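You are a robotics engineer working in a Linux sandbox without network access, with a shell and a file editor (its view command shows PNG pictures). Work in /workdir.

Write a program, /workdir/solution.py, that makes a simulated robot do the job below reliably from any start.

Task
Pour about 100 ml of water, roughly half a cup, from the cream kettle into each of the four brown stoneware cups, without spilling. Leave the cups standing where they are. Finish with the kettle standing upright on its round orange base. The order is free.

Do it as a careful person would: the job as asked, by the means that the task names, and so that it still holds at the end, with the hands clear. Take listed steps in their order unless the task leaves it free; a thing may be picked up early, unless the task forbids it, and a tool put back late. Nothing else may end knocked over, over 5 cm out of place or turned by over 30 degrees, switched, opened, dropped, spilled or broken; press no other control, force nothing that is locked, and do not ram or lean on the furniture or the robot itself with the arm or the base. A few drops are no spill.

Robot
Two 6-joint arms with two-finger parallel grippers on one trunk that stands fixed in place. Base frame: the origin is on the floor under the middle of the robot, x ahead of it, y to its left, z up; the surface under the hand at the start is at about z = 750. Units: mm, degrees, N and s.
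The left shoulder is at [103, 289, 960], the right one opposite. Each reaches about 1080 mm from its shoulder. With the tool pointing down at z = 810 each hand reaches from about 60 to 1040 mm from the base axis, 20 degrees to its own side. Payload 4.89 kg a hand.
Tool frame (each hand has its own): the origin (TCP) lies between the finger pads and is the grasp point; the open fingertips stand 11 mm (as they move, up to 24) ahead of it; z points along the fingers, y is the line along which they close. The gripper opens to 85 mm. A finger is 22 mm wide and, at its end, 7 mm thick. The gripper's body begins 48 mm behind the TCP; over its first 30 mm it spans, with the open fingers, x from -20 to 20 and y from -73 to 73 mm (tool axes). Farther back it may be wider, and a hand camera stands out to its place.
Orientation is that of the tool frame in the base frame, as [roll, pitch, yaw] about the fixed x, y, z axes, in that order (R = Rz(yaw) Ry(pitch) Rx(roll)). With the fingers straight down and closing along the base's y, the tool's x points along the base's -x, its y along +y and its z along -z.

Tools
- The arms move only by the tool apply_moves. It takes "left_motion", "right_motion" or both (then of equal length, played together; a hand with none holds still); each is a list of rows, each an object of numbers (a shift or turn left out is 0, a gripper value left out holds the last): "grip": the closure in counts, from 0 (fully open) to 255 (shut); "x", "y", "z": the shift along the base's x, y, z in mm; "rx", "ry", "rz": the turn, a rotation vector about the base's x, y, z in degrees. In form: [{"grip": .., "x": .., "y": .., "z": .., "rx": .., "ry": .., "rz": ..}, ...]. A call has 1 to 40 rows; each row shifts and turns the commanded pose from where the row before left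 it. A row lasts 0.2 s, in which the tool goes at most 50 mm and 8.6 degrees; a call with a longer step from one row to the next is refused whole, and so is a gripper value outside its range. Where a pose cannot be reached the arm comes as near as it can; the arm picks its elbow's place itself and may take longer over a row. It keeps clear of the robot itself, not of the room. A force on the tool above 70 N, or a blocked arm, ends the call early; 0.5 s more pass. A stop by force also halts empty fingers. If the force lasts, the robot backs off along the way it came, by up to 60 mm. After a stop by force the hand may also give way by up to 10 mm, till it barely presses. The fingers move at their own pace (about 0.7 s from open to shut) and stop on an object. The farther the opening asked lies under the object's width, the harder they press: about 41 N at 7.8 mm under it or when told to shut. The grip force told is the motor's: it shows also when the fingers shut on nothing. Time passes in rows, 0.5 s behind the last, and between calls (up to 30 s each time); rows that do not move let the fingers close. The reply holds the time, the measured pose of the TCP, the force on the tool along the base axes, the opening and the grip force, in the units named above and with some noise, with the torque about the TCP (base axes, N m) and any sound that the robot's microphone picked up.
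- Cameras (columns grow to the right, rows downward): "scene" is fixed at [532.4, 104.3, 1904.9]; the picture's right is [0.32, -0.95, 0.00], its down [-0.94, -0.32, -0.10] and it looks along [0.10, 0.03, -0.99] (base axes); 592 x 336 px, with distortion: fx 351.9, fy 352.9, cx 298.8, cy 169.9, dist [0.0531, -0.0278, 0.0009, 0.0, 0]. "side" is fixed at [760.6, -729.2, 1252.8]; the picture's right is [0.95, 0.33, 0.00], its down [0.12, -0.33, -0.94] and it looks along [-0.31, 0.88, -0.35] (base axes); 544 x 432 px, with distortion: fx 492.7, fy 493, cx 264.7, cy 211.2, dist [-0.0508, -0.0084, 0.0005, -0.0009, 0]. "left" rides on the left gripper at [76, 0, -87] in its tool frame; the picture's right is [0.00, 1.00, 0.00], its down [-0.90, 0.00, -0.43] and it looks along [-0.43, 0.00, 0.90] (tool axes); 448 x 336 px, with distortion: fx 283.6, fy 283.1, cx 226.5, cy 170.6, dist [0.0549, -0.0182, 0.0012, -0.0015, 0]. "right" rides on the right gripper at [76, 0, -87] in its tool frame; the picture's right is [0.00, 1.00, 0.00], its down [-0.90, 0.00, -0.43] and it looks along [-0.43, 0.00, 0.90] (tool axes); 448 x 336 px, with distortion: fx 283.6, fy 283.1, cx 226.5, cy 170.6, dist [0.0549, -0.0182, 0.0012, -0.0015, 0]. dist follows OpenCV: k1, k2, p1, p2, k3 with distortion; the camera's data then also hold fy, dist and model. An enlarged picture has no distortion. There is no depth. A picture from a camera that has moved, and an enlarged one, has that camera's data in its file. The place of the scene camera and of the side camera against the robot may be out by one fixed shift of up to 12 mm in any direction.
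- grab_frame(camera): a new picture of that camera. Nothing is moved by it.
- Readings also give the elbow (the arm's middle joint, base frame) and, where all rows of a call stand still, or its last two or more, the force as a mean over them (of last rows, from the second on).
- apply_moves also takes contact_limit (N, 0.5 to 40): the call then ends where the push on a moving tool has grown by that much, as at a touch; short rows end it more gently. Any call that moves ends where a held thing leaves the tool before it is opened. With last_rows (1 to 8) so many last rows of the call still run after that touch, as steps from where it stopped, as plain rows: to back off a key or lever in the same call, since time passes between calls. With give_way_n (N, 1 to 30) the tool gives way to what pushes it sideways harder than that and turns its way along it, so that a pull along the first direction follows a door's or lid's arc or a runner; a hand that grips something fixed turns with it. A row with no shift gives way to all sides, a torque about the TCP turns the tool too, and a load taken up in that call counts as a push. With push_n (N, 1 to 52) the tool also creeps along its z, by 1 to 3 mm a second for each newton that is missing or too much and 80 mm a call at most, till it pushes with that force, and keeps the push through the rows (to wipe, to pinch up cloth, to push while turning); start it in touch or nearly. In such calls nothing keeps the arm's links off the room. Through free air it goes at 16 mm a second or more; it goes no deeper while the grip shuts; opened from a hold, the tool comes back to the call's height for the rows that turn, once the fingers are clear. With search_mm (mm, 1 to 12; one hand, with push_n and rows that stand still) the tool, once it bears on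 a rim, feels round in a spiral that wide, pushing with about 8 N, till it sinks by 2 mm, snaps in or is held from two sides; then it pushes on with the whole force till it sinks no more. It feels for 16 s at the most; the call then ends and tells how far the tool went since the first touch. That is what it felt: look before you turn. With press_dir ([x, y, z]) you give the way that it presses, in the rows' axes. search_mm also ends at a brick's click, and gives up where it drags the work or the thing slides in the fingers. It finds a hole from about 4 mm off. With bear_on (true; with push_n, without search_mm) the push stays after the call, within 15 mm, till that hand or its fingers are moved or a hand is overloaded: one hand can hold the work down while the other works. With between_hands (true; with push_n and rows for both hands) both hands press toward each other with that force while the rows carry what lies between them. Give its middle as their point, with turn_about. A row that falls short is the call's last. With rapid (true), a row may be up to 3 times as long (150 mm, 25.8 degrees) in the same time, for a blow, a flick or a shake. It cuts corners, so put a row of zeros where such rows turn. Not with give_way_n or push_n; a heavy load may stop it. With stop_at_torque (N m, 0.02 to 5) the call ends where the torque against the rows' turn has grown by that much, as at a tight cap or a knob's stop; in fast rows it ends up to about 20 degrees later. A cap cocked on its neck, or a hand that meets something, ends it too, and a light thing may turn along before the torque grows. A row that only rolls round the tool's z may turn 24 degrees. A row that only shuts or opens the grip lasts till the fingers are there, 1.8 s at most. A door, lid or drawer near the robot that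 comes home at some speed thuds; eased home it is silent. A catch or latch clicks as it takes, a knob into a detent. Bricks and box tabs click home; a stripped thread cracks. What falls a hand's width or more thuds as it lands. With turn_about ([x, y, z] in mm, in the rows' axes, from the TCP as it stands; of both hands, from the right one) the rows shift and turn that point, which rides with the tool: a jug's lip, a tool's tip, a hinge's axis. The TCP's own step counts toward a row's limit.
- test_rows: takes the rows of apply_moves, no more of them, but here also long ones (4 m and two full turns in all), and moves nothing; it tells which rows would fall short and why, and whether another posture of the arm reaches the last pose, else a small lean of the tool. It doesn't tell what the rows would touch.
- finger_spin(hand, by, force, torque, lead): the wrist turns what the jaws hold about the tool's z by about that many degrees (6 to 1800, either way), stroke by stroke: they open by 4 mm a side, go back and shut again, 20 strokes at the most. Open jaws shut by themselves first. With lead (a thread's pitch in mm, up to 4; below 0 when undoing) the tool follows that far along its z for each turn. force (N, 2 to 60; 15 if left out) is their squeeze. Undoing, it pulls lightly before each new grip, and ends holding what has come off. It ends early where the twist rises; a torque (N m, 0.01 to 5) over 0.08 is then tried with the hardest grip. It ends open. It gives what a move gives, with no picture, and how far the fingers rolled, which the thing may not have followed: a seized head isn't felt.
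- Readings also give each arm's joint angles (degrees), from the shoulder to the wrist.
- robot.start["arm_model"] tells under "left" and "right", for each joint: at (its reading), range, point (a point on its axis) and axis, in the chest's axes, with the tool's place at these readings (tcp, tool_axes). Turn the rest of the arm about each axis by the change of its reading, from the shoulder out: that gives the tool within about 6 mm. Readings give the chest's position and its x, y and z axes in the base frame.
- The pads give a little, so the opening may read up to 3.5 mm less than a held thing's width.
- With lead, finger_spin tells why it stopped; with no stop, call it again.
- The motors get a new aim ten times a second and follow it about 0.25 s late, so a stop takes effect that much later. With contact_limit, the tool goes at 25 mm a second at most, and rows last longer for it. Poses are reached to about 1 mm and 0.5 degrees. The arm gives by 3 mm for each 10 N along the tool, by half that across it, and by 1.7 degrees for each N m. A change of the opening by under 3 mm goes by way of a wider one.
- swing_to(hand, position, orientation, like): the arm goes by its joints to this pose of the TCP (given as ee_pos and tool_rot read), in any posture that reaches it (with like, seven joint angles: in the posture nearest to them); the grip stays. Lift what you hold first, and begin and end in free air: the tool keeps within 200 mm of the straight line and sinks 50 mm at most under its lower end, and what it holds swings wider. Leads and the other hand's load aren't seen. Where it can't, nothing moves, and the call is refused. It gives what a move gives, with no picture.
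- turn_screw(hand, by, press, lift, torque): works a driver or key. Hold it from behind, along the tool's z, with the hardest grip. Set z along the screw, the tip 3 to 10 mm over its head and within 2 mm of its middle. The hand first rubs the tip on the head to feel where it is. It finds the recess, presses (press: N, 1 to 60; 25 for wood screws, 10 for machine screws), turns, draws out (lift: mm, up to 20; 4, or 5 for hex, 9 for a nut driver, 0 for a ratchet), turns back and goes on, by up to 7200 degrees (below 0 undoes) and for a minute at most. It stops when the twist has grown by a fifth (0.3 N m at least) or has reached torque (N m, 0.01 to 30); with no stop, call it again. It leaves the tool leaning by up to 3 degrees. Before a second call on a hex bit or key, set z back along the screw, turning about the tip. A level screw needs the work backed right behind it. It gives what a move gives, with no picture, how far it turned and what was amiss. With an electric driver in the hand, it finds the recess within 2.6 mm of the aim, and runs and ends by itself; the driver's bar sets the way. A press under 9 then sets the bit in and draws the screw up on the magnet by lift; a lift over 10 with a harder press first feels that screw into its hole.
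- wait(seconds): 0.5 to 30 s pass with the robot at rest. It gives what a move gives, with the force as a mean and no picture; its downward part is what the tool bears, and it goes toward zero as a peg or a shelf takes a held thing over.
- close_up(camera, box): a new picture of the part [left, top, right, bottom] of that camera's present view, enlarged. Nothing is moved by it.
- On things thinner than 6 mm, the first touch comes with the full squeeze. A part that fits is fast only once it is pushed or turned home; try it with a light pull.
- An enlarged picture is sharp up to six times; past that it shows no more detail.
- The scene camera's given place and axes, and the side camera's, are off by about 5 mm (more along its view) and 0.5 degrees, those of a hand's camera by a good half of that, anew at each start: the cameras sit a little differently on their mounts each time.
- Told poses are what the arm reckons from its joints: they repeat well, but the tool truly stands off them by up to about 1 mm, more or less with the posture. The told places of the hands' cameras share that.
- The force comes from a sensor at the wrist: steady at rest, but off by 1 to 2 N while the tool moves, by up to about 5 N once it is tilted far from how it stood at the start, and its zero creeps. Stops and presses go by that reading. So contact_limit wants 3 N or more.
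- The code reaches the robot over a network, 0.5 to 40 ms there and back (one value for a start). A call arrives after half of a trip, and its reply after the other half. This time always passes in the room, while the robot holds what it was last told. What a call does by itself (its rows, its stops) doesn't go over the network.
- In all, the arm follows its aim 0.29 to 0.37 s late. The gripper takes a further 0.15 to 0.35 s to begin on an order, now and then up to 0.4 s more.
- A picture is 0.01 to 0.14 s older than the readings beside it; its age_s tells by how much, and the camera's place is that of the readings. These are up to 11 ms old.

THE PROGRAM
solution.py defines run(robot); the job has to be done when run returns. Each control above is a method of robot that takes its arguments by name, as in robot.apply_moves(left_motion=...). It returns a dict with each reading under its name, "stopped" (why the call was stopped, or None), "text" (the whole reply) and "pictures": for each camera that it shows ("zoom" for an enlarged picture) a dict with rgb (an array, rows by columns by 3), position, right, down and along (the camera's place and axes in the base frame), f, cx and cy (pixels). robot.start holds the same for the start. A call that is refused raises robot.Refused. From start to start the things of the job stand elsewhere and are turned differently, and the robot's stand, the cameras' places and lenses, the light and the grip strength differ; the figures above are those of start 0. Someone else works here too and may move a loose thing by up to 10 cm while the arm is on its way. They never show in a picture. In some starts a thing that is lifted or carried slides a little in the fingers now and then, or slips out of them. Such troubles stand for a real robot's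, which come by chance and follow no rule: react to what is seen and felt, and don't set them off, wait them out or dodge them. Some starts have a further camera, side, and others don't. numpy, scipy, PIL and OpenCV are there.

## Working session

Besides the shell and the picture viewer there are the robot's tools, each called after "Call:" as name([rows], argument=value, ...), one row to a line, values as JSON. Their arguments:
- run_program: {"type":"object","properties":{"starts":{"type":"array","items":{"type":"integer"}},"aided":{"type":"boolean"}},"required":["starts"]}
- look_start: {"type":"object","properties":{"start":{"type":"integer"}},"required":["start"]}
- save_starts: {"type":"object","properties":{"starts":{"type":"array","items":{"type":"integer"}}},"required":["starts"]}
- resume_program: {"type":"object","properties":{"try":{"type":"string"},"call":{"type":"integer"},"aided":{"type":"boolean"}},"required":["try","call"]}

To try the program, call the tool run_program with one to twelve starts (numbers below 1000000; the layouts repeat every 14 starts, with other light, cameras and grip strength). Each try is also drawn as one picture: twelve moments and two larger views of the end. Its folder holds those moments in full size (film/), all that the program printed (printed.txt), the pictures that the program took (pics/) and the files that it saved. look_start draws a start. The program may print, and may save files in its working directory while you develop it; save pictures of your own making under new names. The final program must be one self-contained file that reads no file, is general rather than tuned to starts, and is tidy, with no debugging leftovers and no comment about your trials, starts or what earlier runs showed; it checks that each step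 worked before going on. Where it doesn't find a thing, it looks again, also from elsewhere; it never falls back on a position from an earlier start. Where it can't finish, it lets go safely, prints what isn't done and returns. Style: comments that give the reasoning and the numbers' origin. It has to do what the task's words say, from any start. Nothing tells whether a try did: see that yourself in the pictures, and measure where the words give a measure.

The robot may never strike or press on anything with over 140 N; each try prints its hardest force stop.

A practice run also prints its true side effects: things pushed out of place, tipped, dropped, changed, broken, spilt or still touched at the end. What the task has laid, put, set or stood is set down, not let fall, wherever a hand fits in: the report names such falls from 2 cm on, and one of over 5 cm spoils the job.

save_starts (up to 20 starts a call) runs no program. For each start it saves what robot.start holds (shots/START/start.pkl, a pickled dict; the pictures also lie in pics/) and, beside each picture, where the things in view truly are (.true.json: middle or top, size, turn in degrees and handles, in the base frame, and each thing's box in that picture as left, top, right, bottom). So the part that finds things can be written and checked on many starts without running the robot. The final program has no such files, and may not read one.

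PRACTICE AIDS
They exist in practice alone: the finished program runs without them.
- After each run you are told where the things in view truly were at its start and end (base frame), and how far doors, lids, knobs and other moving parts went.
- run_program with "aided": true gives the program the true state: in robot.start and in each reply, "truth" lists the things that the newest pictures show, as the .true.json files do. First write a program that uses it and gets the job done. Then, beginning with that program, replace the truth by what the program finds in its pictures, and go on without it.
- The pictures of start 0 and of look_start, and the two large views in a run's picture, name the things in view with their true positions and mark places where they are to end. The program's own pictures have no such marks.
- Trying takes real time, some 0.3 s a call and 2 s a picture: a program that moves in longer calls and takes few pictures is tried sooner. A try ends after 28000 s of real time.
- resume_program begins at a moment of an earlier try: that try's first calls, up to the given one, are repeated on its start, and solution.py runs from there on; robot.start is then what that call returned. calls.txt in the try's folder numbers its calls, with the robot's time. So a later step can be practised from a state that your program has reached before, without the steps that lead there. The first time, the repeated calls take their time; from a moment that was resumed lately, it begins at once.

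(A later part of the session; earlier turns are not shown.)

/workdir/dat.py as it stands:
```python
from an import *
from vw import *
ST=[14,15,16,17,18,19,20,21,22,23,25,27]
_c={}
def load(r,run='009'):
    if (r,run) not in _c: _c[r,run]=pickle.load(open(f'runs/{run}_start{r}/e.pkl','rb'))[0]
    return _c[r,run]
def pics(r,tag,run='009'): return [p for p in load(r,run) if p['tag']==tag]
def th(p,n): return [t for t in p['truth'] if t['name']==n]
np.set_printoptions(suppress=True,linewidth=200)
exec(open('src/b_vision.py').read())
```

```bash
cd /workdir && cat src/e_job.py
```

```text
# ---------------------------------------------------------------- the job

# True outlines score from about 0.55 up, chance ones under 0.4; from close by, both 0.1 more.
SEEN, SEEN_CLOSE = 0.45, 0.56
SEEN_ASLANT = 0.35                  # the lid's fine seam fades in a flat view, and so do chance rings
# Half open is 43 mm, for the handle's width; ajar is 31, so that a finger fits behind the bar.
OPEN, HALF_OPEN, AJAR, SHUT = 0, 128, 160, 255
# What has run out of the filled kettle at a tilt, and a cup's content against the height
# of its water line; both were measured by pouring.
TILTS, POURED = (41.5, 62, 70, 86), (0, 316, 421, 580)
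ML_PER_MM, EMPTY_Z = 3.55, 12.0
CLOSE_ENOUGH = 10.0                 # ml; a smaller top-up is lost in the tilt's own error
SLID = 7.5                          # mm: a third of the way off the fingertips
# Where the hands wait, out of the scene camera's way; the left has further spots to look from.
RESTS = {"left": [(360, 330), (400, -100), (560, 330), (560, -60)], "right": [(330, -480)]}


def waiting_at(spot):
    """The empty hand pointing down over a spot, as high as at the start."""
    return shift(*spot, DESK_Z + 340) @ hand_facing(0, 90)


def tilt_for(amount, brink):
    """The tilt at which so much has run out of a kettle that begins to run at `brink`."""
    return np.interp(np.interp(brink, TILTS, POURED) + amount, POURED, TILTS)


class Job:
    def __init__(self, robot):
        self.robot, self.room = robot, Room()
        self.left, self.right = Arm(robot, "left", self.room), Arm(robot, "right", self.room)
        self.left.other, self.right.other = self.right, self.left
        self.errors = {camera: np.zeros(3) for camera in ("scene", "left", "right")}
        self.overview = None            # the last survey's picture
        self.stale = True               # whether the room has to be surveyed
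        self.vain_tours = 0             # surveys in a row that have missed something
        self.water = [0.0] * CUP_COUNT  # what each cup was last seen to hold
        self.brink = TILTS[0]           # the tilt beyond which more water runs

    # -- looking

    def camera(self, arm=None):
        """A view that has a camera's present place, but the picture from the start."""
        if arm is None:
            return View(self.robot.start["pictures"]["scene"], self.errors["scene"])
        view, moved = View(self.robot.start["pictures"][arm.name], 0), arm.pose @ np.linalg.inv(arm.home)
        view.eye, view.axes = place(moved, view.eye), view.axes @ moved[:3, :3].T
        return view

    def look(self, arm=None, point=None, radius=0):
        """A new view from a hand's camera or the scene's; enlarged, if a point is given."""
        name = arm.name if arm else "scene"
        error = arm.pose[:3, :3] @ self.errors[name] if arm else self.errors[name]
        if point is None:
            return View(self.robot.grab_frame(camera=name)["pictures"][name], error)
        camera = self.camera(arm)
        half = radius * camera.picture["f"] / length(point - camera.eye)
        middle = np.clip(camera.pixels(point), half, camera.size - half)
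        box = [int(edge) for edge in (*(middle - half), *(middle + half))]
        return View(self.robot.close_up(camera=name, box=box)["pictures"]["zoom"], error)

    def look_at_desk(self):
        """The scene camera's view of the desk, three times enlarged: a rim is then 3 px wide."""
        camera, tiles = self.camera(), []
        desk = np.array([(x, y, DESK_Z) for x in range(380, 1080, 20) for y in range(-340, 660, 20)])
        ninths = {tuple(cell) for cell in camera.pixels(desk) * 3 // camera.size}
        for cell in sorted(ninths & set(itertools.product(range(3), repeat=2))):
            corners = np.add(cell, [[0], [1]]) * camera.size / 3 + [[-4], [4]]
            box = np.clip(corners, 0, camera.size).astype(int).ravel().tolist()
            tiles.append(self.robot.close_up(camera="scene", box=box)["pictures"]["zoom"])
        self.overview = View(stitch(camera.picture, tiles, 3), self.errors["scene"])
        return self.overview

    def rest(self, arm, number=0):
        spot = RESTS[arm.name][number]
        if arm.load is None:
            arm.travel(waiting_at(spot))
        else:
            for kettle in best(arm, stand_options(arm, standing(spot, 0, CARRY_Z), 30))[:1]:
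                arm.travel(kettle @ np.linalg.inv(arm.load))

    def tour(self):
        """Views of the desk for as long as they are asked for, with the arm elsewhere each time."""
        self.rest(self.right)
        for number in range(len(RESTS["left"])):
            self.rest(self.left, number)
            yield self.look_at_desk()
            yield self.look(self.left)

    def survey(self):
        """Finds the base, the cups and the kettle anew, and the first time the walls."""
        middle, reach = standing((690, 110), 0), (350, 510)     # the left arm's part of the desk
        finders = {}
        if not self.room.cups:
            finders["far_wall"] = lambda view: seek(wall_score, view, standing((1000, 120), 0), (180, 240), 3)
            finders["side_wall"] = lambda view: seek(wall_score, view, standing((640, 600), 90), (90, 180), 3)
        # Once the kettle is on the base it hides that, and the hand's camera sees to it.
        if not self.room.kettle_on_base():
            finders["base"] = lambda view: seek(base_score, view, middle, reach, 3)
            if self.left.load is None:
                finders["kettle"] = lambda view: find_kettle(view, middle, reach)
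        cups = []
        for view in self.tour():
            for name, finder in list(finders.items()):
                pose, score = finder(view)
                if score > SEEN:
                    setattr(self.room, name, pose)
                    del finders[name]
            for cup, score in find_cups(view, middle, reach):
                if score > SEEN and len(cups) < CUP_COUNT and all(apart(cup, known) > 60 for known in cups):
                    cups.append(cup)
            if not finders and len(cups) == CUP_COUNT:
                break
        else:
            self.vain_tours += 1
            raise Trouble("not found: " + ", ".join([*finders] + ["a cup"] * (CUP_COUNT - len(cups))))
        if self.room.cups:      # each cup keeps its number, by the least moves
            self.room.cups = list(min(itertools.permutations(cups),
                                      key=lambda order: sum(map(apart, order, self.room.cups))))
        else:                   # far cups first: the early, shallow tilts leave the arm more reach
            self.room.cups = sorted(cups, key=lambda cup: -length(cup[:3, 3] - self.left.foot))
            self.calibrate()
        self.stale, self.vain_tours = False, 0

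    def calibrate(self):
        """Sets each hand's camera by its fingers, and the scene's by cups that a hand sees too."""
        misses = []
        for arm in (self.left, self.right):
            view = self.look(arm)
            error, score = mount_error(view, arm.pose)
            if score > SEEN:
                self.errors[arm.name] = error
                view.eye = view.eye + arm.pose[:3, :3] @ error
            for cup in self.room.cups:
                seen, score = seek(cup_score, view, cup, 28)
                if score > SEEN_CLOSE:
                    misses.append(seen[:3, 3] - cup[:3, 3])
        if misses:
            self.errors["scene"] = np.median(misses, axis=0)
            self.overview.eye = self.overview.eye + self.errors["scene"]
            room = self.room
            for pose in (room.far_wall, room.side_wall, room.base, room.kettle, *room.cups):
                pose[:3, 3] += self.errors["scene"]

    def look_down_on_kettle(self, arm, side):
        for pose in lookouts(arm, self.room.kettle, side)[:3:2]:
            arm.travel(pose)
            view, kettle = self.look(arm), self.room.kettle
            if self.room.kettle_on_base():
                kettle = find_perch(view, self.room.base @ shift(z=BASE_H))
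            kettle, score = find_kettle(view, kettle, 120)
            if score > SEEN_ASLANT:
                self.room.kettle = kettle
                return kettle
        raise Trouble("the kettle is not standing where it was")

    def look_past_kettle(self, score, pose, height, radius):
        """A close view, by the loaded hand, of a cup or the base, and that thing's pose."""
        top = place(pose, (0, 0, height))
        for tool in views(self.left, top)[:7:6]:
            self.left.travel(tool)
            view = self.look(self.left, top, radius + 35)
            seen, likeness = seek(score, view, pose, 24)
            if likeness > SEEN_CLOSE:
                return view, seen
        raise Trouble("a cup or the base is not where it was")

    def look_at_load(self, arm):
        """Sees how the kettle hangs in the jaws, and gives its pose in the tool's frame."""
        if not arm.has_handle():
            raise Trouble("the kettle has left the jaws")
        load = np.linalg.inv(handle_grip(arm.side))
        sag = 1.2 + 1.9 * (arm.read("grip_width") - 14.8)   # the bar stands askew between the pads
        _, score, (_, slide, lean, sag) = fit(
            handle_score, self.look(arm),
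            lambda x, *gives: arm.pose @ load @ shift(x) @ drooping(arm.side, *gives),
            range(-1, 4), range(-5, 24), range(-2, 22, 2), (sag - 1, sag, sag + 1))
        # A slide along the view is hard to see, but it comes with a degree of lean for each mm.
        if score < SEEN_CLOSE or (slide + lean) / 2 > SLID:
            arm.firm = False
        if score < SEEN_CLOSE:
            return arm.load
        arm.load = load @ drooping(arm.side, slide, lean, 0)    # the sag goes when it is tilted
        return load @ drooping(arm.side, slide, lean, sag)

    # -- handling the kettle

    def take(self, arm, side):
        """Grips the handle and lifts the kettle, unless it is found to need a new plan."""
        grip = handle_grip(side)
        arm.jaws(AJAR)
        kettle = self.look_down_on_kettle(arm, side)
        if handling_margin(arm, kettle, np.linalg.inv(grip)) < TIGHT:
            return
        arm.travel(kettle @ shift(20, 0, 70) @ grip @ BACK_OFF)
        try:
            arm.line(kettle @ grip @ BACK_OFF, 5, contact_limit=TOUCH)
            seen, score, _ = fit(handle_score, self.look(arm), lambda x, y: kettle @ shift(x, y),
                                 range(-8, 9), range(-16, 17))
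            if score < SEEN_CLOSE or apart(seen, kettle) > 14:
                raise Trouble("the handle is not before the fingers")
            # 2 mm outward the knuckle has as much room at the belly as the pad at the bar.
            # A brush in the last few mm is no reason to give up: the finger is through.
            entered = seen @ shift(-2) @ grip
            arm.feel(entered)
            if apart(arm.pose, entered) > 5:
                raise Trouble("the fingers do not get into the handle")
            arm.jaws(SHUT)
            if not arm.has_handle():
                raise Trouble("the jaws did not close on the handle")
        except Trouble:
            self.withdraw(arm)
            raise
        arm.side, arm.load, arm.firm, self.room.kettle = side, np.linalg.inv(grip), True, None
        self.lift(arm, seen)

    def lift(self, arm, kettle):
        """Lifts the kettle by feel; if a jerk leaves it askew in the jaws, stands it back."""
        carried = standing(kettle[:2, 3], bearing(kettle[:, 0]), CARRY_Z) @ np.linalg.inv(kettle) @ arm.pose
        arm.line(shift(z=12) @ arm.pose, 5)     # arm and grip give by 8 till they have its weight
        for _ in range(3):
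            if not arm.feel(carried, 4):        # twice the sensor's error in motion
                return
            arm.note(self.robot.wait(seconds=0.5))      # it has to hang still for the picture
            self.look_at_load(arm)
            if not arm.firm:
                break
        self.touch_down(arm, kettle)
        self.room.kettle = kettle
        self.withdraw(arm)

    def withdraw(self, arm):
        """Takes the fingers out of the handle and up over the lid."""
        arm.jaws(AJAR)
        arm.load = None
        arm.line(arm.pose @ BACK_OFF, 10)
        arm.line(shift(z=70) @ arm.pose, 25)

    def touch_down(self, arm, kettle):
        """Lowers the kettle, level, onto a pose; gives the height over that at which it bears."""
        down = kettle @ np.linalg.inv(self.look_at_load(arm))
        arm.line(shift(z=arm.pose[2, 3] - down[2, 3]) @ down, 10)
        # The foot's height in the hand is known to 5 mm, and arm and grip each give by 4.
        # 10 N is enough to level the kettle, and to make its socket slip over the post.
        touched = arm.feel(shift(z=-14) @ down, 10)
        height = arm.pose[2, 3] - down[2, 3]
        if not touched or height > CUP_H - 15:      # so high, it has met a cup
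            raise Trouble("the kettle does not come down where it should")
        return height

    def set_down(self, arm, kettle, misses=((0, 0),)):
        """Stands the kettle at a pose; while it bears too high, it tries beside that."""
        arm.travel(shift(z=CARRY_Z - kettle[2, 3]) @ kettle @ np.linalg.inv(arm.load))
        heights = {}
        for miss in misses:
            heights[miss] = self.touch_down(arm, kettle @ shift(*miss))
            if heights[miss] < 5:
                break
            arm.line(shift(z=18) @ arm.pose, 8)
        else:
            self.touch_down(arm, kettle @ shift(*min(heights, key=heights.get)))
        self.room.kettle = kettle
        self.withdraw(arm)

    def put_aside(self, arm):
        """Stands the kettle on bare desk, so that the left hand can take it from there."""
        spots = [(x, y) for x in range(400, 900, 60) for y in range(-220, 400, 60)]
        options = [option for spot in spots if is_bare(self.overview, spot)
                   for option in stand_options(arm, standing(spot, 0), 30)]
        for kettle in best(arm, options):
            if (arm is self.left and arm.side in arm.sides) or self.within_left_reach(kettle):
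                return self.set_down(arm, kettle)
        raise Trouble("there is no free place for the kettle")

    def within_left_reach(self, kettle):
        """Whether the left hand could take the kettle with ease once the right has gone."""
        bulk, self.right.bulk = self.right.bulk, self.right.cover(waiting_at(RESTS["right"][0]))
        margin, _ = easier_side(self.left, kettle)
        self.right.bulk = bulk
        return margin > AMPLE

    def swing_round(self):
        """Turns the kettle where it stands, since no hand has room beside its handle."""
        arm, angle = max(itertools.product((self.left, self.right), (-70, 70)),
                         key=lambda way: swing_margin(way[0], self.room.kettle, way[1]))
        self.rest(arm.other)
        arm.jaws(HALF_OPEN)
        kettle = self.look_down_on_kettle(arm, arm.inward)
        if swing_margin(arm, kettle, angle) < TIGHT:
            raise Trouble("no hand has room at the kettle's handle")
        poses, clear = swinging(kettle, angle), shift(z=-80)
        arm.travel(poses[0] @ clear)
        try:
            arm.line(poses[0], 5, contact_limit=TOUCH)
            arm.jaws(SHUT)
            arm.follow(timed(poses, 5, 3), contact_limit=20)    # twice the desk's friction
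        finally:
            arm.jaws(HALF_OPEN)
            arm.line(arm.pose @ clear, 10)
        self.room.kettle = kettle @ turn(z=angle)               # the next look checks this
        self.rest(self.right)

    def hold(self):
        """Ends with the kettle firm in the left hand, the only one that reaches the base."""
        for _ in range(6):
            if self.left.load is not None:
                self.look_at_load(self.left)
                if self.left.firm and self.left.side in self.left.sides:
                    return
                self.put_aside(self.left)
            (margin, side), arm = easier_side(self.left, self.room.kettle), self.left
            if margin < 8:
                self.rest(self.left)
                if easier_side(self.right, self.room.kettle)[0] > margin:
                    (margin, side), arm = easier_side(self.right, self.room.kettle), self.right
            if margin < TIGHT:
                self.swing_round()
                continue
            self.take(arm, side)
            if arm is self.right:
                if arm.load is not None:
                    self.put_aside(arm)
                self.rest(arm)
        raise Trouble("the kettle does not stay firm in the hand")

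    def recover(self):
        """After a trouble: hands over the things, a held kettle upright, and the room seen anew."""
        for arm in (self.left, self.right):
            arm.note(self.robot.wait(seconds=0.5))
            if arm.load is not None and not arm.has_handle():
                self.withdraw(arm)
            if arm.load is not None:
                kettle = arm.pose @ arm.load
                upright = standing(place(kettle, (0, 0, GRIP_Z)), bearing(kettle[:, 1]) - 90, CARRY_Z)
                arm.line(upright @ np.linalg.inv(arm.load), 15)
        if self.right.load is not None:
            self.put_aside(self.right)

    # -- the steps

    def pour(self, number, amount, watched):
        """Pours about so much; if `watched`, only when the scene camera has the cup in place."""
        arm, cup = self.left, self.room.cups[number]
        # 13 degrees short of the brink nothing runs, even from a kettle that sags.
        ready, end = self.brink - 13, tilt_for(amount, self.brink)
        if end > 85:
            raise Trouble("the kettle is nearly empty")
        # A slide would take the lip some 20 mm sideways, so the aim is set against that.
        allowance = shift(0, -8 * arm.side, -3)
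        load = arm.load @ allowance
        for heading in best(arm, pour_options(arm, load, cup, ready, end))[:12]:
            down = lowering(cup, heading, ready) @ np.linalg.inv(load)
            if arm.route(down[0]) is not None:
                break
        else:
            arm.sides = (-arm.side,)
            raise Trouble("there is no room to pour with the hand on this side of the handle")
        arm.travel(down[0])
        try:
            arm.follow(timed(down, 5, 3), contact_limit=TOUCH)
            rim = place(cup, (0, 0, CUP_H))
            if watched and seek(cup_score, self.look(None, rim, 120), cup, 10)[1] < SEEN:
                return False
            self.look_at_load(arm)
            if not arm.firm:
                return False
            self.water[number] = max(self.water[number], 30)    # less lies out of sight
            self.tip(lambda tilt: pouring(cup, heading, tilt) @ np.linalg.inv(arm.load @ allowance),
                     ready, end)
            return True
        finally:
            arm.line(down[0], 20)

    def tip(self, tool_at, ready, end):
        """Tilts by a degree a row up to the brink, then by 0.4 (30 ml a second), and back."""
        arm = self.left
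        tilts = [*np.arange(ready, self.brink - 1, 1.0), *np.arange(self.brink - 1, end, 0.4)]
        arm.line(tool_at(ready), 5)
        try:
            arm.follow([tool_at(tilt) for tilt in tilts + [end] * 13])      # 3 s let the stream die
        finally:
            self.brink = max(self.brink, np.degrees(np.arcsin(-(arm.pose @ arm.load)[2, 0])))
            arm.follow(timed(between(arm.pose, tool_at(ready)), 20, 2.5))

    def fill(self, number):
        """Pours into a cup till its water line shows the portion."""
        hidden = False
        for _ in range(8):
            self.hold()
            before = self.room.cups[number]
            view, cup = self.look_past_kettle(rim_score, before, CUP_H, CUP_R)
            self.room.cups[number] = cup
            height, score = water_line(view, cup)
            if score > SEEN:
                self.water[number] = ML_PER_MM * (height - EMPTY_Z)
            missing = PORTION - self.water[number]
            if missing < CLOSE_ENOUGH:
                return
            # Water cannot be taken back, so the pour that first finds the brink stays short.
            amount = missing - 25 if self.brink == TILTS[0] else missing
            # A cup that the scene camera missed but that has not moved was behind the arm.
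            hidden = not self.pour(number, amount, watched=not hidden or apart(cup, before) > 5)
        raise Trouble("a cup does not show its portion")

    def seat(self):
        """Stands the kettle on its base, and sees from above that it is centred and down."""
        self.hold()
        _, self.room.base = self.look_past_kettle(base_score, self.room.base, BASE_H, BASE_R)
        top = self.room.base @ shift(z=BASE_H)
        kettles = best(self.left, stand_options(self.left, top, 6))
        if not kettles:
            self.left.sides = (-self.left.side,)
            raise Trouble("there is no room at the base with the hand on this side of the handle")
        # The socket finds the post from 5 mm off.  Sideways the hand's camera errs most.
        misses = (0, 0), (0, 6), (0, -6), (-6, 0), (6, 0), (0, 11), (0, -11)
        self.set_down(self.left, kettles[0], misses)
        kettle = self.look_down_on_kettle(self.left, self.left.side)
        if kettle[2, 3] > top[2, 3] + 1 or apart(kettle, top) > 12:
            raise Trouble("the kettle is not seated on its base")

    def persist(self, step, *arguments):
        """Does a step; after a trouble it gets clear, looks round and tries again."""
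        for _ in range(4):
            if self.vain_tours == 2:    # every view of the desk has been tried twice
                break
            try:
                if self.stale:
                    self.recover()
                    self.survey()
                step(*arguments)
                return True
            except (Trouble, self.robot.Refused) as trouble:
                print(f"Trouble: {trouble}")
                self.stale = True
        return False

    def finish(self):
        """Leaves the kettle standing, if it is still held, and the hands clear."""
        try:
            self.recover()
            if self.left.load is not None:
                self.put_aside(self.left)
            self.rest(self.left)
            self.left.jaws(OPEN)
        except (Trouble, self.robot.Refused) as trouble:
            print(f"Not done: the hands are not clear ({trouble}).")


def run(robot):
    job = Job(robot)
    waiting = range(CUP_COUNT)
    for _ in range(2):      # a cup that gave trouble gets a second turn after the others
        waiting = [number for number in waiting if not job.persist(job.fill, number)]
    seated = job.persist(job.seat)
    job.finish()
    for number, water in enumerate(job.water, 1):
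        verdict = "Done" if abs(water - PORTION) < 2 * CLOSE_ENOUGH else "Not done"
        print(f"{verdict}: cup {number} holds about {water:.0f} ml.")
    print("Done: the kettle is on its base." if seated else "Not done: the kettle is not on its base.")
```

```bash
cd /workdir && cat lg4.py; cat src/x_spy.py; ls runs | tail -15; ls runs/024_start52; cat runs/024_start52/printed.txt | tail -30
```

```text
import pickle,sys,numpy as np
from dat import *
np.set_printoptions(precision=1,suppress=True,linewidth=200)
run,s=sys.argv[1:3]; a,b=map(int,sys.argv[3:5]); full=len(sys.argv)>5
OUT,LOG,EV=pickle.load(open(f'runs/{run}_start{s}/e.pkl','rb'))
for i,(n,k,rep,who,load,side) in enumerate(LOG):
    if a<=i<=b and who:
        if 'left_ee_pos' in rep:
            if full or rep['stopped']: print(i,'%.0f'%rep['time_s'],who[-1],rep['left_ee_pos'],rep['left_tool_rot'],'F',rep['left_wrist_force'],rep['left_grip_width'],rep['left_grip_force'],np.array(rep['left_joint angles']).round().astype(int),'STOP' if rep['stopped'] else '')
        elif who[-1]!='look_at_desk' or any(e[2]==k for e in EV):
            print(i,'  ',*who[-2:],'#%d'%k,*[('water %.0f %.2f'%(3.55*(e[3][0]-12),e[3][1]) if e[0]=='water_line' else f'{e[1][:-6]} {e[3][2] if e[1][0:2]=="ha" else e[3][0][:2,3]} {e[3][1]:.2f}'+(' yaw %.0f'%bearing(e[3][0][:,0]) if e[1][0]=='h' else '')) for e in EV if e[2]==k])


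import pickle, sys, traceback
OUT=[];LOG=[];EV=[]
class Spy:
    def __init__(s,r): s.r=r; s.start=r.start; s.Refused=r.Refused
    def __getattr__(s,n):
        def f(**k):
            rep=getattr(s.r,n)(**k); who=[x.name for x in traceback.extract_stack() if x.name in dir(Job) and x.name not in('look','persist')]; j=JOB[0]
            LOG.append((n,len(OUT),{a:v for a,v in rep.items() if a!='pictures'},who,j.left.load,j.left.side))
            if n in('grab_frame','close_up'):
                p=dict(list(rep['pictures'].values())[0]); p.update(tag=who[-1],cam=k['camera'],truth=rep.get('truth'),tool=(j.right if k['camera']=='right' else j.left).pose,load=j.left.load,side=j.left.side,err=j.errors[k['camera']]); OUT.append(p)
            return rep
        return f
JOB=[]
_init=Job.__init__
def _i(s,r): JOB.append(s); _init(s,r)
Job.__init__=_i
def _wrap(name):
    g=globals()[name]
    def f(*a):
        r=g(*a); EV.append((name,getattr(a[0],'__name__',''),len(OUT)-1,r)); return r
    globals()[name]=f
_wrap('fit'); _wrap('water_line')
_run=run
def extra(j): pass
def run(robot):
    try: _run(Spy(robot)); extra(JOB[0])
    finally: pickle.dump((OUT,LOG,EV),open('e.pkl','wb'))
023_start42
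023_start48
023_start49
024_start52
024_start53
024_start54
024_start55
024_start56
024_start57
024_start58
024_start59
024_start60
024_start61
024_start62
024_start63
calls.txt
e.pkl
film
film.png
pics
printed.txt
solution.py
Done: cup 1 holds about 102 ml.
Done: cup 2 holds about 104 ml.
Done: cup 3 holds about 91 ml.
Not done: cup 4 holds about 146 ml.
Done: the kettle is on its base.
```

```bash
cd /workdir && cat src/a_geom.py src/b_vision.py
```

```text
"""Pour 100 ml from the kettle into each of four cups, then stand it on its base.

The kettle is too wide for the jaws, and a pinch on the sides of its handle cannot
bear its moment (13 N at 94 mm).  So the hand comes from the side, with one finger
through the handle's loop, and the pads' edges carry the moment.  What stays in a
tilted kettle depends on the tilt alone, so portions are dosed by angle; the water
line, seen by the hand's camera, checks each portion and corrects the next.

Units: mm, degrees, N, ml.  Poses are 4 x 4 matrices in the robot's base frame.
"""
import itertools

import cv2
import numpy as np
from scipy import ndimage
from scipy.spatial.transform import Rotation

DESK_Z = 750.0                      # given with the robot
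CUP_COUNT, PORTION = 4, 100.0       # given with the task

# Sizes of the things, measured in enlarged pictures.  The kettle's frame has its
# origin in the middle of its foot, x toward the spout and z up.
BODY_R, NECK_R, SEAM_R, LID_Z = 61.0, 50.0, 43.5, 147.0
LIP = np.array([70.0, 0.0, 136.0])  # where the water leaves the spout
BAR_X, GRIP_Z = -94.0, 106.0        # the hold on the handle's bar, 16 thick and 22 wide
CUP_R, RIM_R, INSIDE_R, CUP_H = 38.0, 35.5, 33.0, 71.0
BASE_R, BASE_H, POST_H = 69.0, 16.0, 13.0
CARRY_Z = DESK_Z + CUP_H + 65.0     # the foot passes over the cups even if it droops by 50


class Trouble(Exception):
    """A step did not work; the text says which."""


# ---------------------------------------------------------------- geometry

def shift(x=0.0, y=0.0, z=0.0):
    """The pose that shifts by a vector; of lists of values, a stack of poses."""
    vector = np.transpose(np.broadcast_arrays(x, y, z))
    pose = np.tile(np.eye(4), (*vector.shape[:-1], 1, 1))
    pose[..., :3, 3] = vector
    return pose


def turn(x=0.0, y=0.0, z=0.0):
    """The same for a turn by a rotation vector."""
    pose = shift(x, y, z)
    pose[..., :3, :3] = Rotation.from_rotvec(pose[..., :3, 3], degrees=True).as_matrix()
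    pose[..., :3, 3] = 0
    return pose


def turn_of(pose):
    return Rotation.from_matrix(pose[..., :3, :3]).as_rotvec(degrees=True)


def place(pose, points):
    """Points of a pose's frame (or of a stack of poses) in the frame above it."""
    points = np.asarray(points, float)
    if points.ndim == 1:
        return pose[..., :3, :3] @ points + pose[..., :3, 3]
    return points @ np.swapaxes(pose[..., :3, :3], -1, -2) + pose[..., None, :3, 3]


def bearing(vector):
    return np.degrees(np.arctan2(vector[1], vector[0]))


def length(vectors):
    return np.linalg.norm(vectors, axis=-1)


def apart(pose, other):
    return length(pose[:3, 3] - other[:3, 3])


def circle(radius, z, count):
    angle = np.linspace(0, 2 * np.pi, count, endpoint=False)
    return np.column_stack([radius * np.cos(angle), radius * np.sin(angle), np.full(count, z)])


def standing(xy, yaw, z=DESK_Z):
    """The pose of an upright thing."""
    return shift(xy[0], xy[1], z) @ turn(z=yaw)


def hand_facing(heading, pitch):
    """The tool turned toward `heading` and `pitch` under the level, camera underneath."""
    return turn(z=heading) @ turn(y=90 + pitch)


def handle_grip(side):
    """The tool in the kettle's frame; side +1 has the spout to the hand's left.

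    At 40 degrees the pads cross the bar over 29 mm, lever enough for the kettle's
    moment, the wrist stays above the cups and the knuckle just clears the neck.
    At this height the inner finger passes right under the handle's top.
    """
    return shift(BAR_X, 6.0 * side, GRIP_Z) @ hand_facing(-90 * side, 40.0)


def drooping(side, slide, lean, sag):
    """How the kettle gives in the jaws, as a pose in its own frame.

    When the pads lose hold it slides down the sloping finger, and it leans as one edge
    of the handle's top hangs on that.  Its moment also pries weak jaws apart, so that it
    sags.  Drop and swivel follow from these three; the factors were fitted to pictures.
    """
    drop, swivel = 0.52 * slide + 0.6 * lean - 0.3 * sag, 0.6 + 0.7 * sag - 0.28 * slide
    return (shift(BAR_X, -slide * side, GRIP_Z - drop) @ turn(lean * side, sag, swivel * side)
            @ shift(-BAR_X, 0, -GRIP_Z))


# ---------------------------------------------------------------- seeing

class View:
    """A picture that can be asked what it shows at points of the room."""

    def __init__(self, picture, offset):
        self.picture = picture
        self.eye = picture["position"] + offset     # offset: the mount's error, once known
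        self.axes = np.array([picture[axis] for axis in ("right", "down", "along")])
        self.size = np.array(picture["rgb"].shape[1::-1])
        # In logarithms a contrast is the same in light and shade, and under any cast.
        self.light = np.log(cv2.GaussianBlur(picture["rgb"].astype(np.float32), (0, 0), 0.8) + 6)

    def pixels(self, points):
        lens = self.picture
        x, y, depth = np.moveaxis((points - self.eye) @ self.axes.T, -1, 0)
        x, y = x / np.maximum(depth, 1), y / np.maximum(depth, 1)
        if "dist" in lens:
            k1, k2, p1, p2, k3 = lens["dist"]
            r2 = np.minimum(x * x + y * y, 2)       # farther out the polynomial folds back
            gain = 1 + r2 * (k1 + r2 * (k2 + r2 * k3))
            x, y = (x * gain + 2 * p1 * x * y + p2 * (r2 + 2 * x * x),
                    y * gain + 2 * p2 * x * y + p1 * (r2 + 2 * y * y))
        return np.stack([lens["cx"] + x * lens["f"],
                         lens["cy"] + y * lens.get("fy", lens["f"])], -1).astype(np.float32)

    def at(self, points):
        """Log red, green and blue at a table of points; NaN outside the picture."""
        return cv2.remap(self.light, self.pixels(points), None, cv2.INTER_LINEAR,
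                         borderValue=(np.nan,) * 3)

    def across(self, poses, outline, *offsets):
        """The same along an outline at each of some poses, moved outward by each offset."""
        return [self.at(place(poses, outline[:, 0] + offset * outline[:, 1])) for offset in offsets]

    def changes(self, poses, outline, step):
        """How much the picture changes across an outline of strokes, and how much along it."""
        spots, *ways = outline.swapaxes(0, 1)
        return [length(self.at(place(poses, spots + step * way))
                       - self.at(place(poses, spots - step * way))) for way in ways]


def stitch(frame, tiles, scale):
    """One picture from enlarged tiles, which share the frame's viewpoint; NaN where none lies."""
    def matrix(lens):
        return (np.array([[lens["f"], 0, lens["cx"]], [0, lens["f"], lens["cy"]], [0, 0, 1]])
                @ [lens["right"], lens["down"], lens["along"]])

    whole = {key: frame[key] for key in ("position", "right", "down", "along")}
    whole.update({key: frame[key] * scale for key in ("f", "cx", "cy")})
    height, width = np.multiply(frame["rgb"].shape[:2], scale)
    whole["rgb"] = np.full((height, width, 3), np.nan, np.float32)
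    for tile in tiles:
        cv2.warpPerspective(tile["rgb"].astype(np.float32), matrix(whole) @ np.linalg.inv(matrix(tile)),
                            (width, height), whole["rgb"], borderMode=cv2.BORDER_TRANSPARENT)
    return whole


def ring(radius, z, count=40):
    """An outline is a list of points, each with its outward direction."""
    return np.stack([circle(radius, z, count), circle(1, 0, count)], 1)


def stroke(start, end, outward, count=8):
    """A straight outline; its points also have the direction in which it runs."""
    along = np.subtract(end, start) / length(np.subtract(end, start))
    return np.stack(np.broadcast_arrays(np.linspace(start, end, count), outward, along), 1)


def mirrored(*outlines):
    half = np.vstack(outlines)
    return np.vstack([half, half * (1, -1, 1)])


def vote(contrast, clear):
    """The share of an outline that shows a contrast; no single glare can outvote the rest."""
    return np.nan_to_num(np.tanh(contrast / clear)).mean(-1)


SEAM, NECK, RIM = ring(SEAM_R, LID_Z), ring(NECK_R, LID_Z - 2), ring(RIM_R, CUP_H - 1)
SPOUT_AND_HANDLE = mirrored(stroke((53, 12.5, 146), (68, 8, 146), (0.3, 0.95, 0)),
                            stroke((70, 1, 146), (70, 6, 146), (1, 0, 0), 4),
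                            stroke((-56, 11, 142), (-88, 10, 139), (0, 1, 0), 10))
# The handle's end of the kettle, as the hand's camera sees it from the side y > 0.
HANDLE_SIDE = np.vstack([
    stroke((-100.5, 2, 129.5), (-95, 4, 137.5), (0.8, 0, -0.6)),    # upper bend
    stroke((-101.8, 0, 46), (-102.1, 0, 80), (1, 0, 0)),            # bar, outside
    stroke((-86.4, 0, 49), (-86.7, 0, 80), (1, 0, 0)),              # bar, inside
    stroke((-99, 3, 35.4), (-91.7, 5, 28.4), (0.7, 0, 0.7)),        # lower bend
    stroke((-81, -6, 40.3), (-65, -6, 40.3), (0, 0, 1)),            # the loop's floor
    stroke((-82, 6, 25.3), (-62, 6, 25.3), (0, 0, 1)),              # its underside
    stroke((-90, 6, 9.7), (-66, 6, 9.7), (0, 0, 1), 6),             # switch, underside
    stroke((-94.7, 0, 8), (-94.7, 0, 16), (1, 0, 0), 4),            # switch, end
    stroke((-60, 0, 101), (-55.5, 0, 109), (0.87, 0, -0.5)),        # shoulder
    stroke((-62, 0, 48), (-62.2, 0, 92), (1, 0, 0), 10),            # belly
    stroke((-59.4, 14, 25.8), (-53, 30, 25.4), (0, 0, 1.4))])       # the band round the foot
BASE_EDGE, BASE_HUB = ring(BASE_R - 2, BASE_H - 3), ring(20, BASE_H)
WALL_FOOT = stroke((0, -150, 0), (0, 150, 0), (1, 0, 0), 24)
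OPEN_FINGERS = mirrored(stroke((-7, 42.1, 9.4), (8, 42.1, 9.4), (0, -1, 0)),
                        stroke((-9.1, 42.1, 6), (-9.1, 42.1, -22), (-0.4, -0.9, 0)),
                        stroke((6.6, 56.3, 0), (6.6, 56.3, -16), (0.6, 0.8, 0)),
                        stroke((9.8, 44, 9.4), (9.8, 48, 9.4), (0.8, 0, 0.6)))


def lid_score(view, poses):
    """A thin dark seam inside an edge; shadows may make either side of that the darker."""
    inner, seam, outer = (light.mean(-1) for light in view.across(poses, SEAM, -2.5, 0, 2.5))
    top, beside = view.across(poses, NECK, -2, 2)
    return 0.8 * vote(np.minimum(inner, outer) - seam, 0.04) + 0.2 * vote(length(top - beside), 0.15)


def heading_score(view, poses):
    """Edges that run with spout and handle; grain and shadows that cross them count against."""
    across, along = np.square(view.changes(poses, SPOUT_AND_HANDLE, 1.2))
    return np.nan_to_num((across - 3 * along) / (across + 3 * along + 0.05 ** 2)).mean(-1)


def handle_score(view, poses):
    """Edges that run with the handle; what is out of view counts like a chance edge."""
    side = np.sign(place(np.linalg.inv(poses[0]), view.eye)[1])
    across, along = view.changes(poses, HANDLE_SIDE * (1, side, 1), 0.8)
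    return np.nan_to_num(across / np.sqrt(across ** 2 + 8 * along ** 2 + 0.3 ** 2), nan=0.4).mean(-1)


def cup_score(view, poses):
    """A rim that is browner than the desk and lighter than the inside, but for glare there."""
    inside, rim, outside, desk = view.across(poses, RIM, -3.5, 0, 3.5, 12)
    brown = (rim - desk) @ (1, 0, -1)
    return (0.55 * vote(np.maximum((rim - inside)[..., 0], 0), 0.2)
            + 0.15 * vote((rim - outside)[..., 0], 0.25) + 0.3 * vote(brown, 0.1))


def rim_score(view, poses):
    """A cup from close by: its light rim alone, since a brown wall may stand behind it."""
    inside, rim, outside = view.across(poses, RIM, -3.5, 0, 3.5)
    return vote(np.minimum((rim - inside)[..., 0], length(rim - outside)), 0.2)


def base_score(view, poses):
    """An orange disc (far more red than blue) with a black hub."""
    disc, desk = (light[..., 0] - light[..., 2] for light in view.across(poses, BASE_EDGE, -6, 6))
    hub, top = (light[..., 0] for light in view.across(poses, BASE_HUB, -1.5, 1.5))
    return 0.5 * vote(disc - desk, 0.4) + 0.5 * vote(top - hub, 0.8)


def wall_score(view, poses):
    """The pale desk ends at a wall that is both darker and browner."""
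    desk, wall = view.across(poses, WALL_FOOT, -3, 6)
    return vote(np.minimum((desk - wall)[..., 2], (wall - desk) @ (2, 0, -2)), 0.5)


def fingers_score(view, poses):
    finger, behind = (light[..., 0] for light in view.across(poses, OPEN_FINGERS, -0.5, 0.5))
    return vote(behind - finger, 1.0)


def score_map(score, view, pose, reach, step):
    """A grid of level shifts of a pose, and their scores."""
    xs, ys = (np.arange(-half, half + step / 2, step) for half in np.broadcast_to(reach, 2))
    poses = np.tile(pose, (len(xs), len(ys), 1, 1))
    poses[..., 0, 3] += xs[:, None]
    poses[..., 1, 3] += ys
    return poses, np.array([score(view, row) for row in poses])


def fit(score, view, posed, *trials):
    """Tries posed() with all the trial values, then with ever finer ones round the best.

    Gives the best pose, its score and its values.
    """
    for size in (1, 0.5, 0.25, 0):
        tried = np.array(list(itertools.product(*trials)))
        scores = score(view, posed(*tried.T))
        values = tried[scores.argmax()]
        trials = values[:, None] + size * np.array([0, -1, 1, -2, 2])
    return posed(*values), scores.max(), values


def settle(score, view, pose, yaws=(0,)):
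    """The best level shift and turn near a pose, and its score."""
    return fit(score, view, lambda x, y, yaw: shift(x, y) @ pose @ turn(z=yaw), [0], [0], yaws)[:2]


def seek(score, view, pose, reach, step=2.0):
    """The best match within reach of a pose, and its score."""
    poses, scores = score_map(score, view, pose, reach, step)
    return settle(score, view, poses[np.unravel_index(scores.argmax(), scores.shape)])


def find_kettle(view, pose, reach):
    """First the round lid, then the turn at which spout and handle fit."""
    lid, score = seek(lid_score, view, pose, reach, 1.5)
    return fit(heading_score, view, lambda yaw: lid @ turn(z=yaw), range(360))[0], score


def find_perch(view, seat):
    """The kettle's pose on its base: `seat`, unless it rides on the post and so tips by 8 degrees."""
    perched, _, tip = fit(lid_score, view,
                          lambda x, y: seat @ shift(0.9 * x, 0.9 * y, np.hypot(x, y)) @ turn(-y, x),
                          *[np.arange(-12, 12.1, 0.5)] * 2)
    return perched if length(tip) > 4.5 else seat


def find_cups(view, pose, reach):
    """Poses and scores of the best cups; no two can stand closer than their width."""
    poses, scores = score_map(cup_score, view, pose, reach, 2.0)
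    for _ in range(CUP_COUNT):
        found = poses[np.unravel_index(scores.argmax(), scores.shape)]
        scores[length(poses[..., :2, 3] - found[:2, 3]) < 1.8 * CUP_R] = -1
        yield settle(cup_score, view, found)


def mount_error(view, tool):
    """How far a hand's camera sits off its told place (tool axes), by its own open fingers."""
    _, score, seen = fit(fingers_score, view, lambda *steps: tool @ shift(*steps), *[range(-7, 8)] * 3)
    return -seen, score


def is_bare(view, spot):
    """Whether the desk round a spot shows no edge sharper than its grain."""
    x, y = np.mgrid[-96:97:4, -96:97:4]
    light = view.at(np.stack([spot[0] + x, spot[1] + y, np.full(x.shape, DESK_Z)], -1))
    edges = np.hypot(*np.gradient(light[..., 2]))
    return edges[np.hypot(x, y) < 96].max() < 0.13


def water_line(view, cup):
    """The height at which the far wall's brown turns to the water's grey, and its score."""
    eye = place(np.linalg.inv(cup), view.eye)
    arc = np.radians(bearing(-eye) + np.linspace(-50, 50, 41))
    heights = np.arange(12, CUP_H - 6, 0.25)
    wall = np.stack(np.broadcast_arrays(INSIDE_R * np.cos(arc), INSIDE_R * np.sin(arc),
                                        heights[:, None]), -1)
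    grey = view.at(place(cup, wall)) @ (-1, 0, 1)
    at_rim = wall + (eye - wall) * (CUP_H - wall[..., 2:]) / (eye[2] - wall[..., 2:])
    grey[length(at_rim[..., :2]) > INSIDE_R] = np.nan       # hidden behind the near rim
    scores = vote(grey[:-8] - grey[8:], 0.2)                # from 1 mm under to 1 mm over
    return heights[4 + scores.argmax()], scores.max()
```

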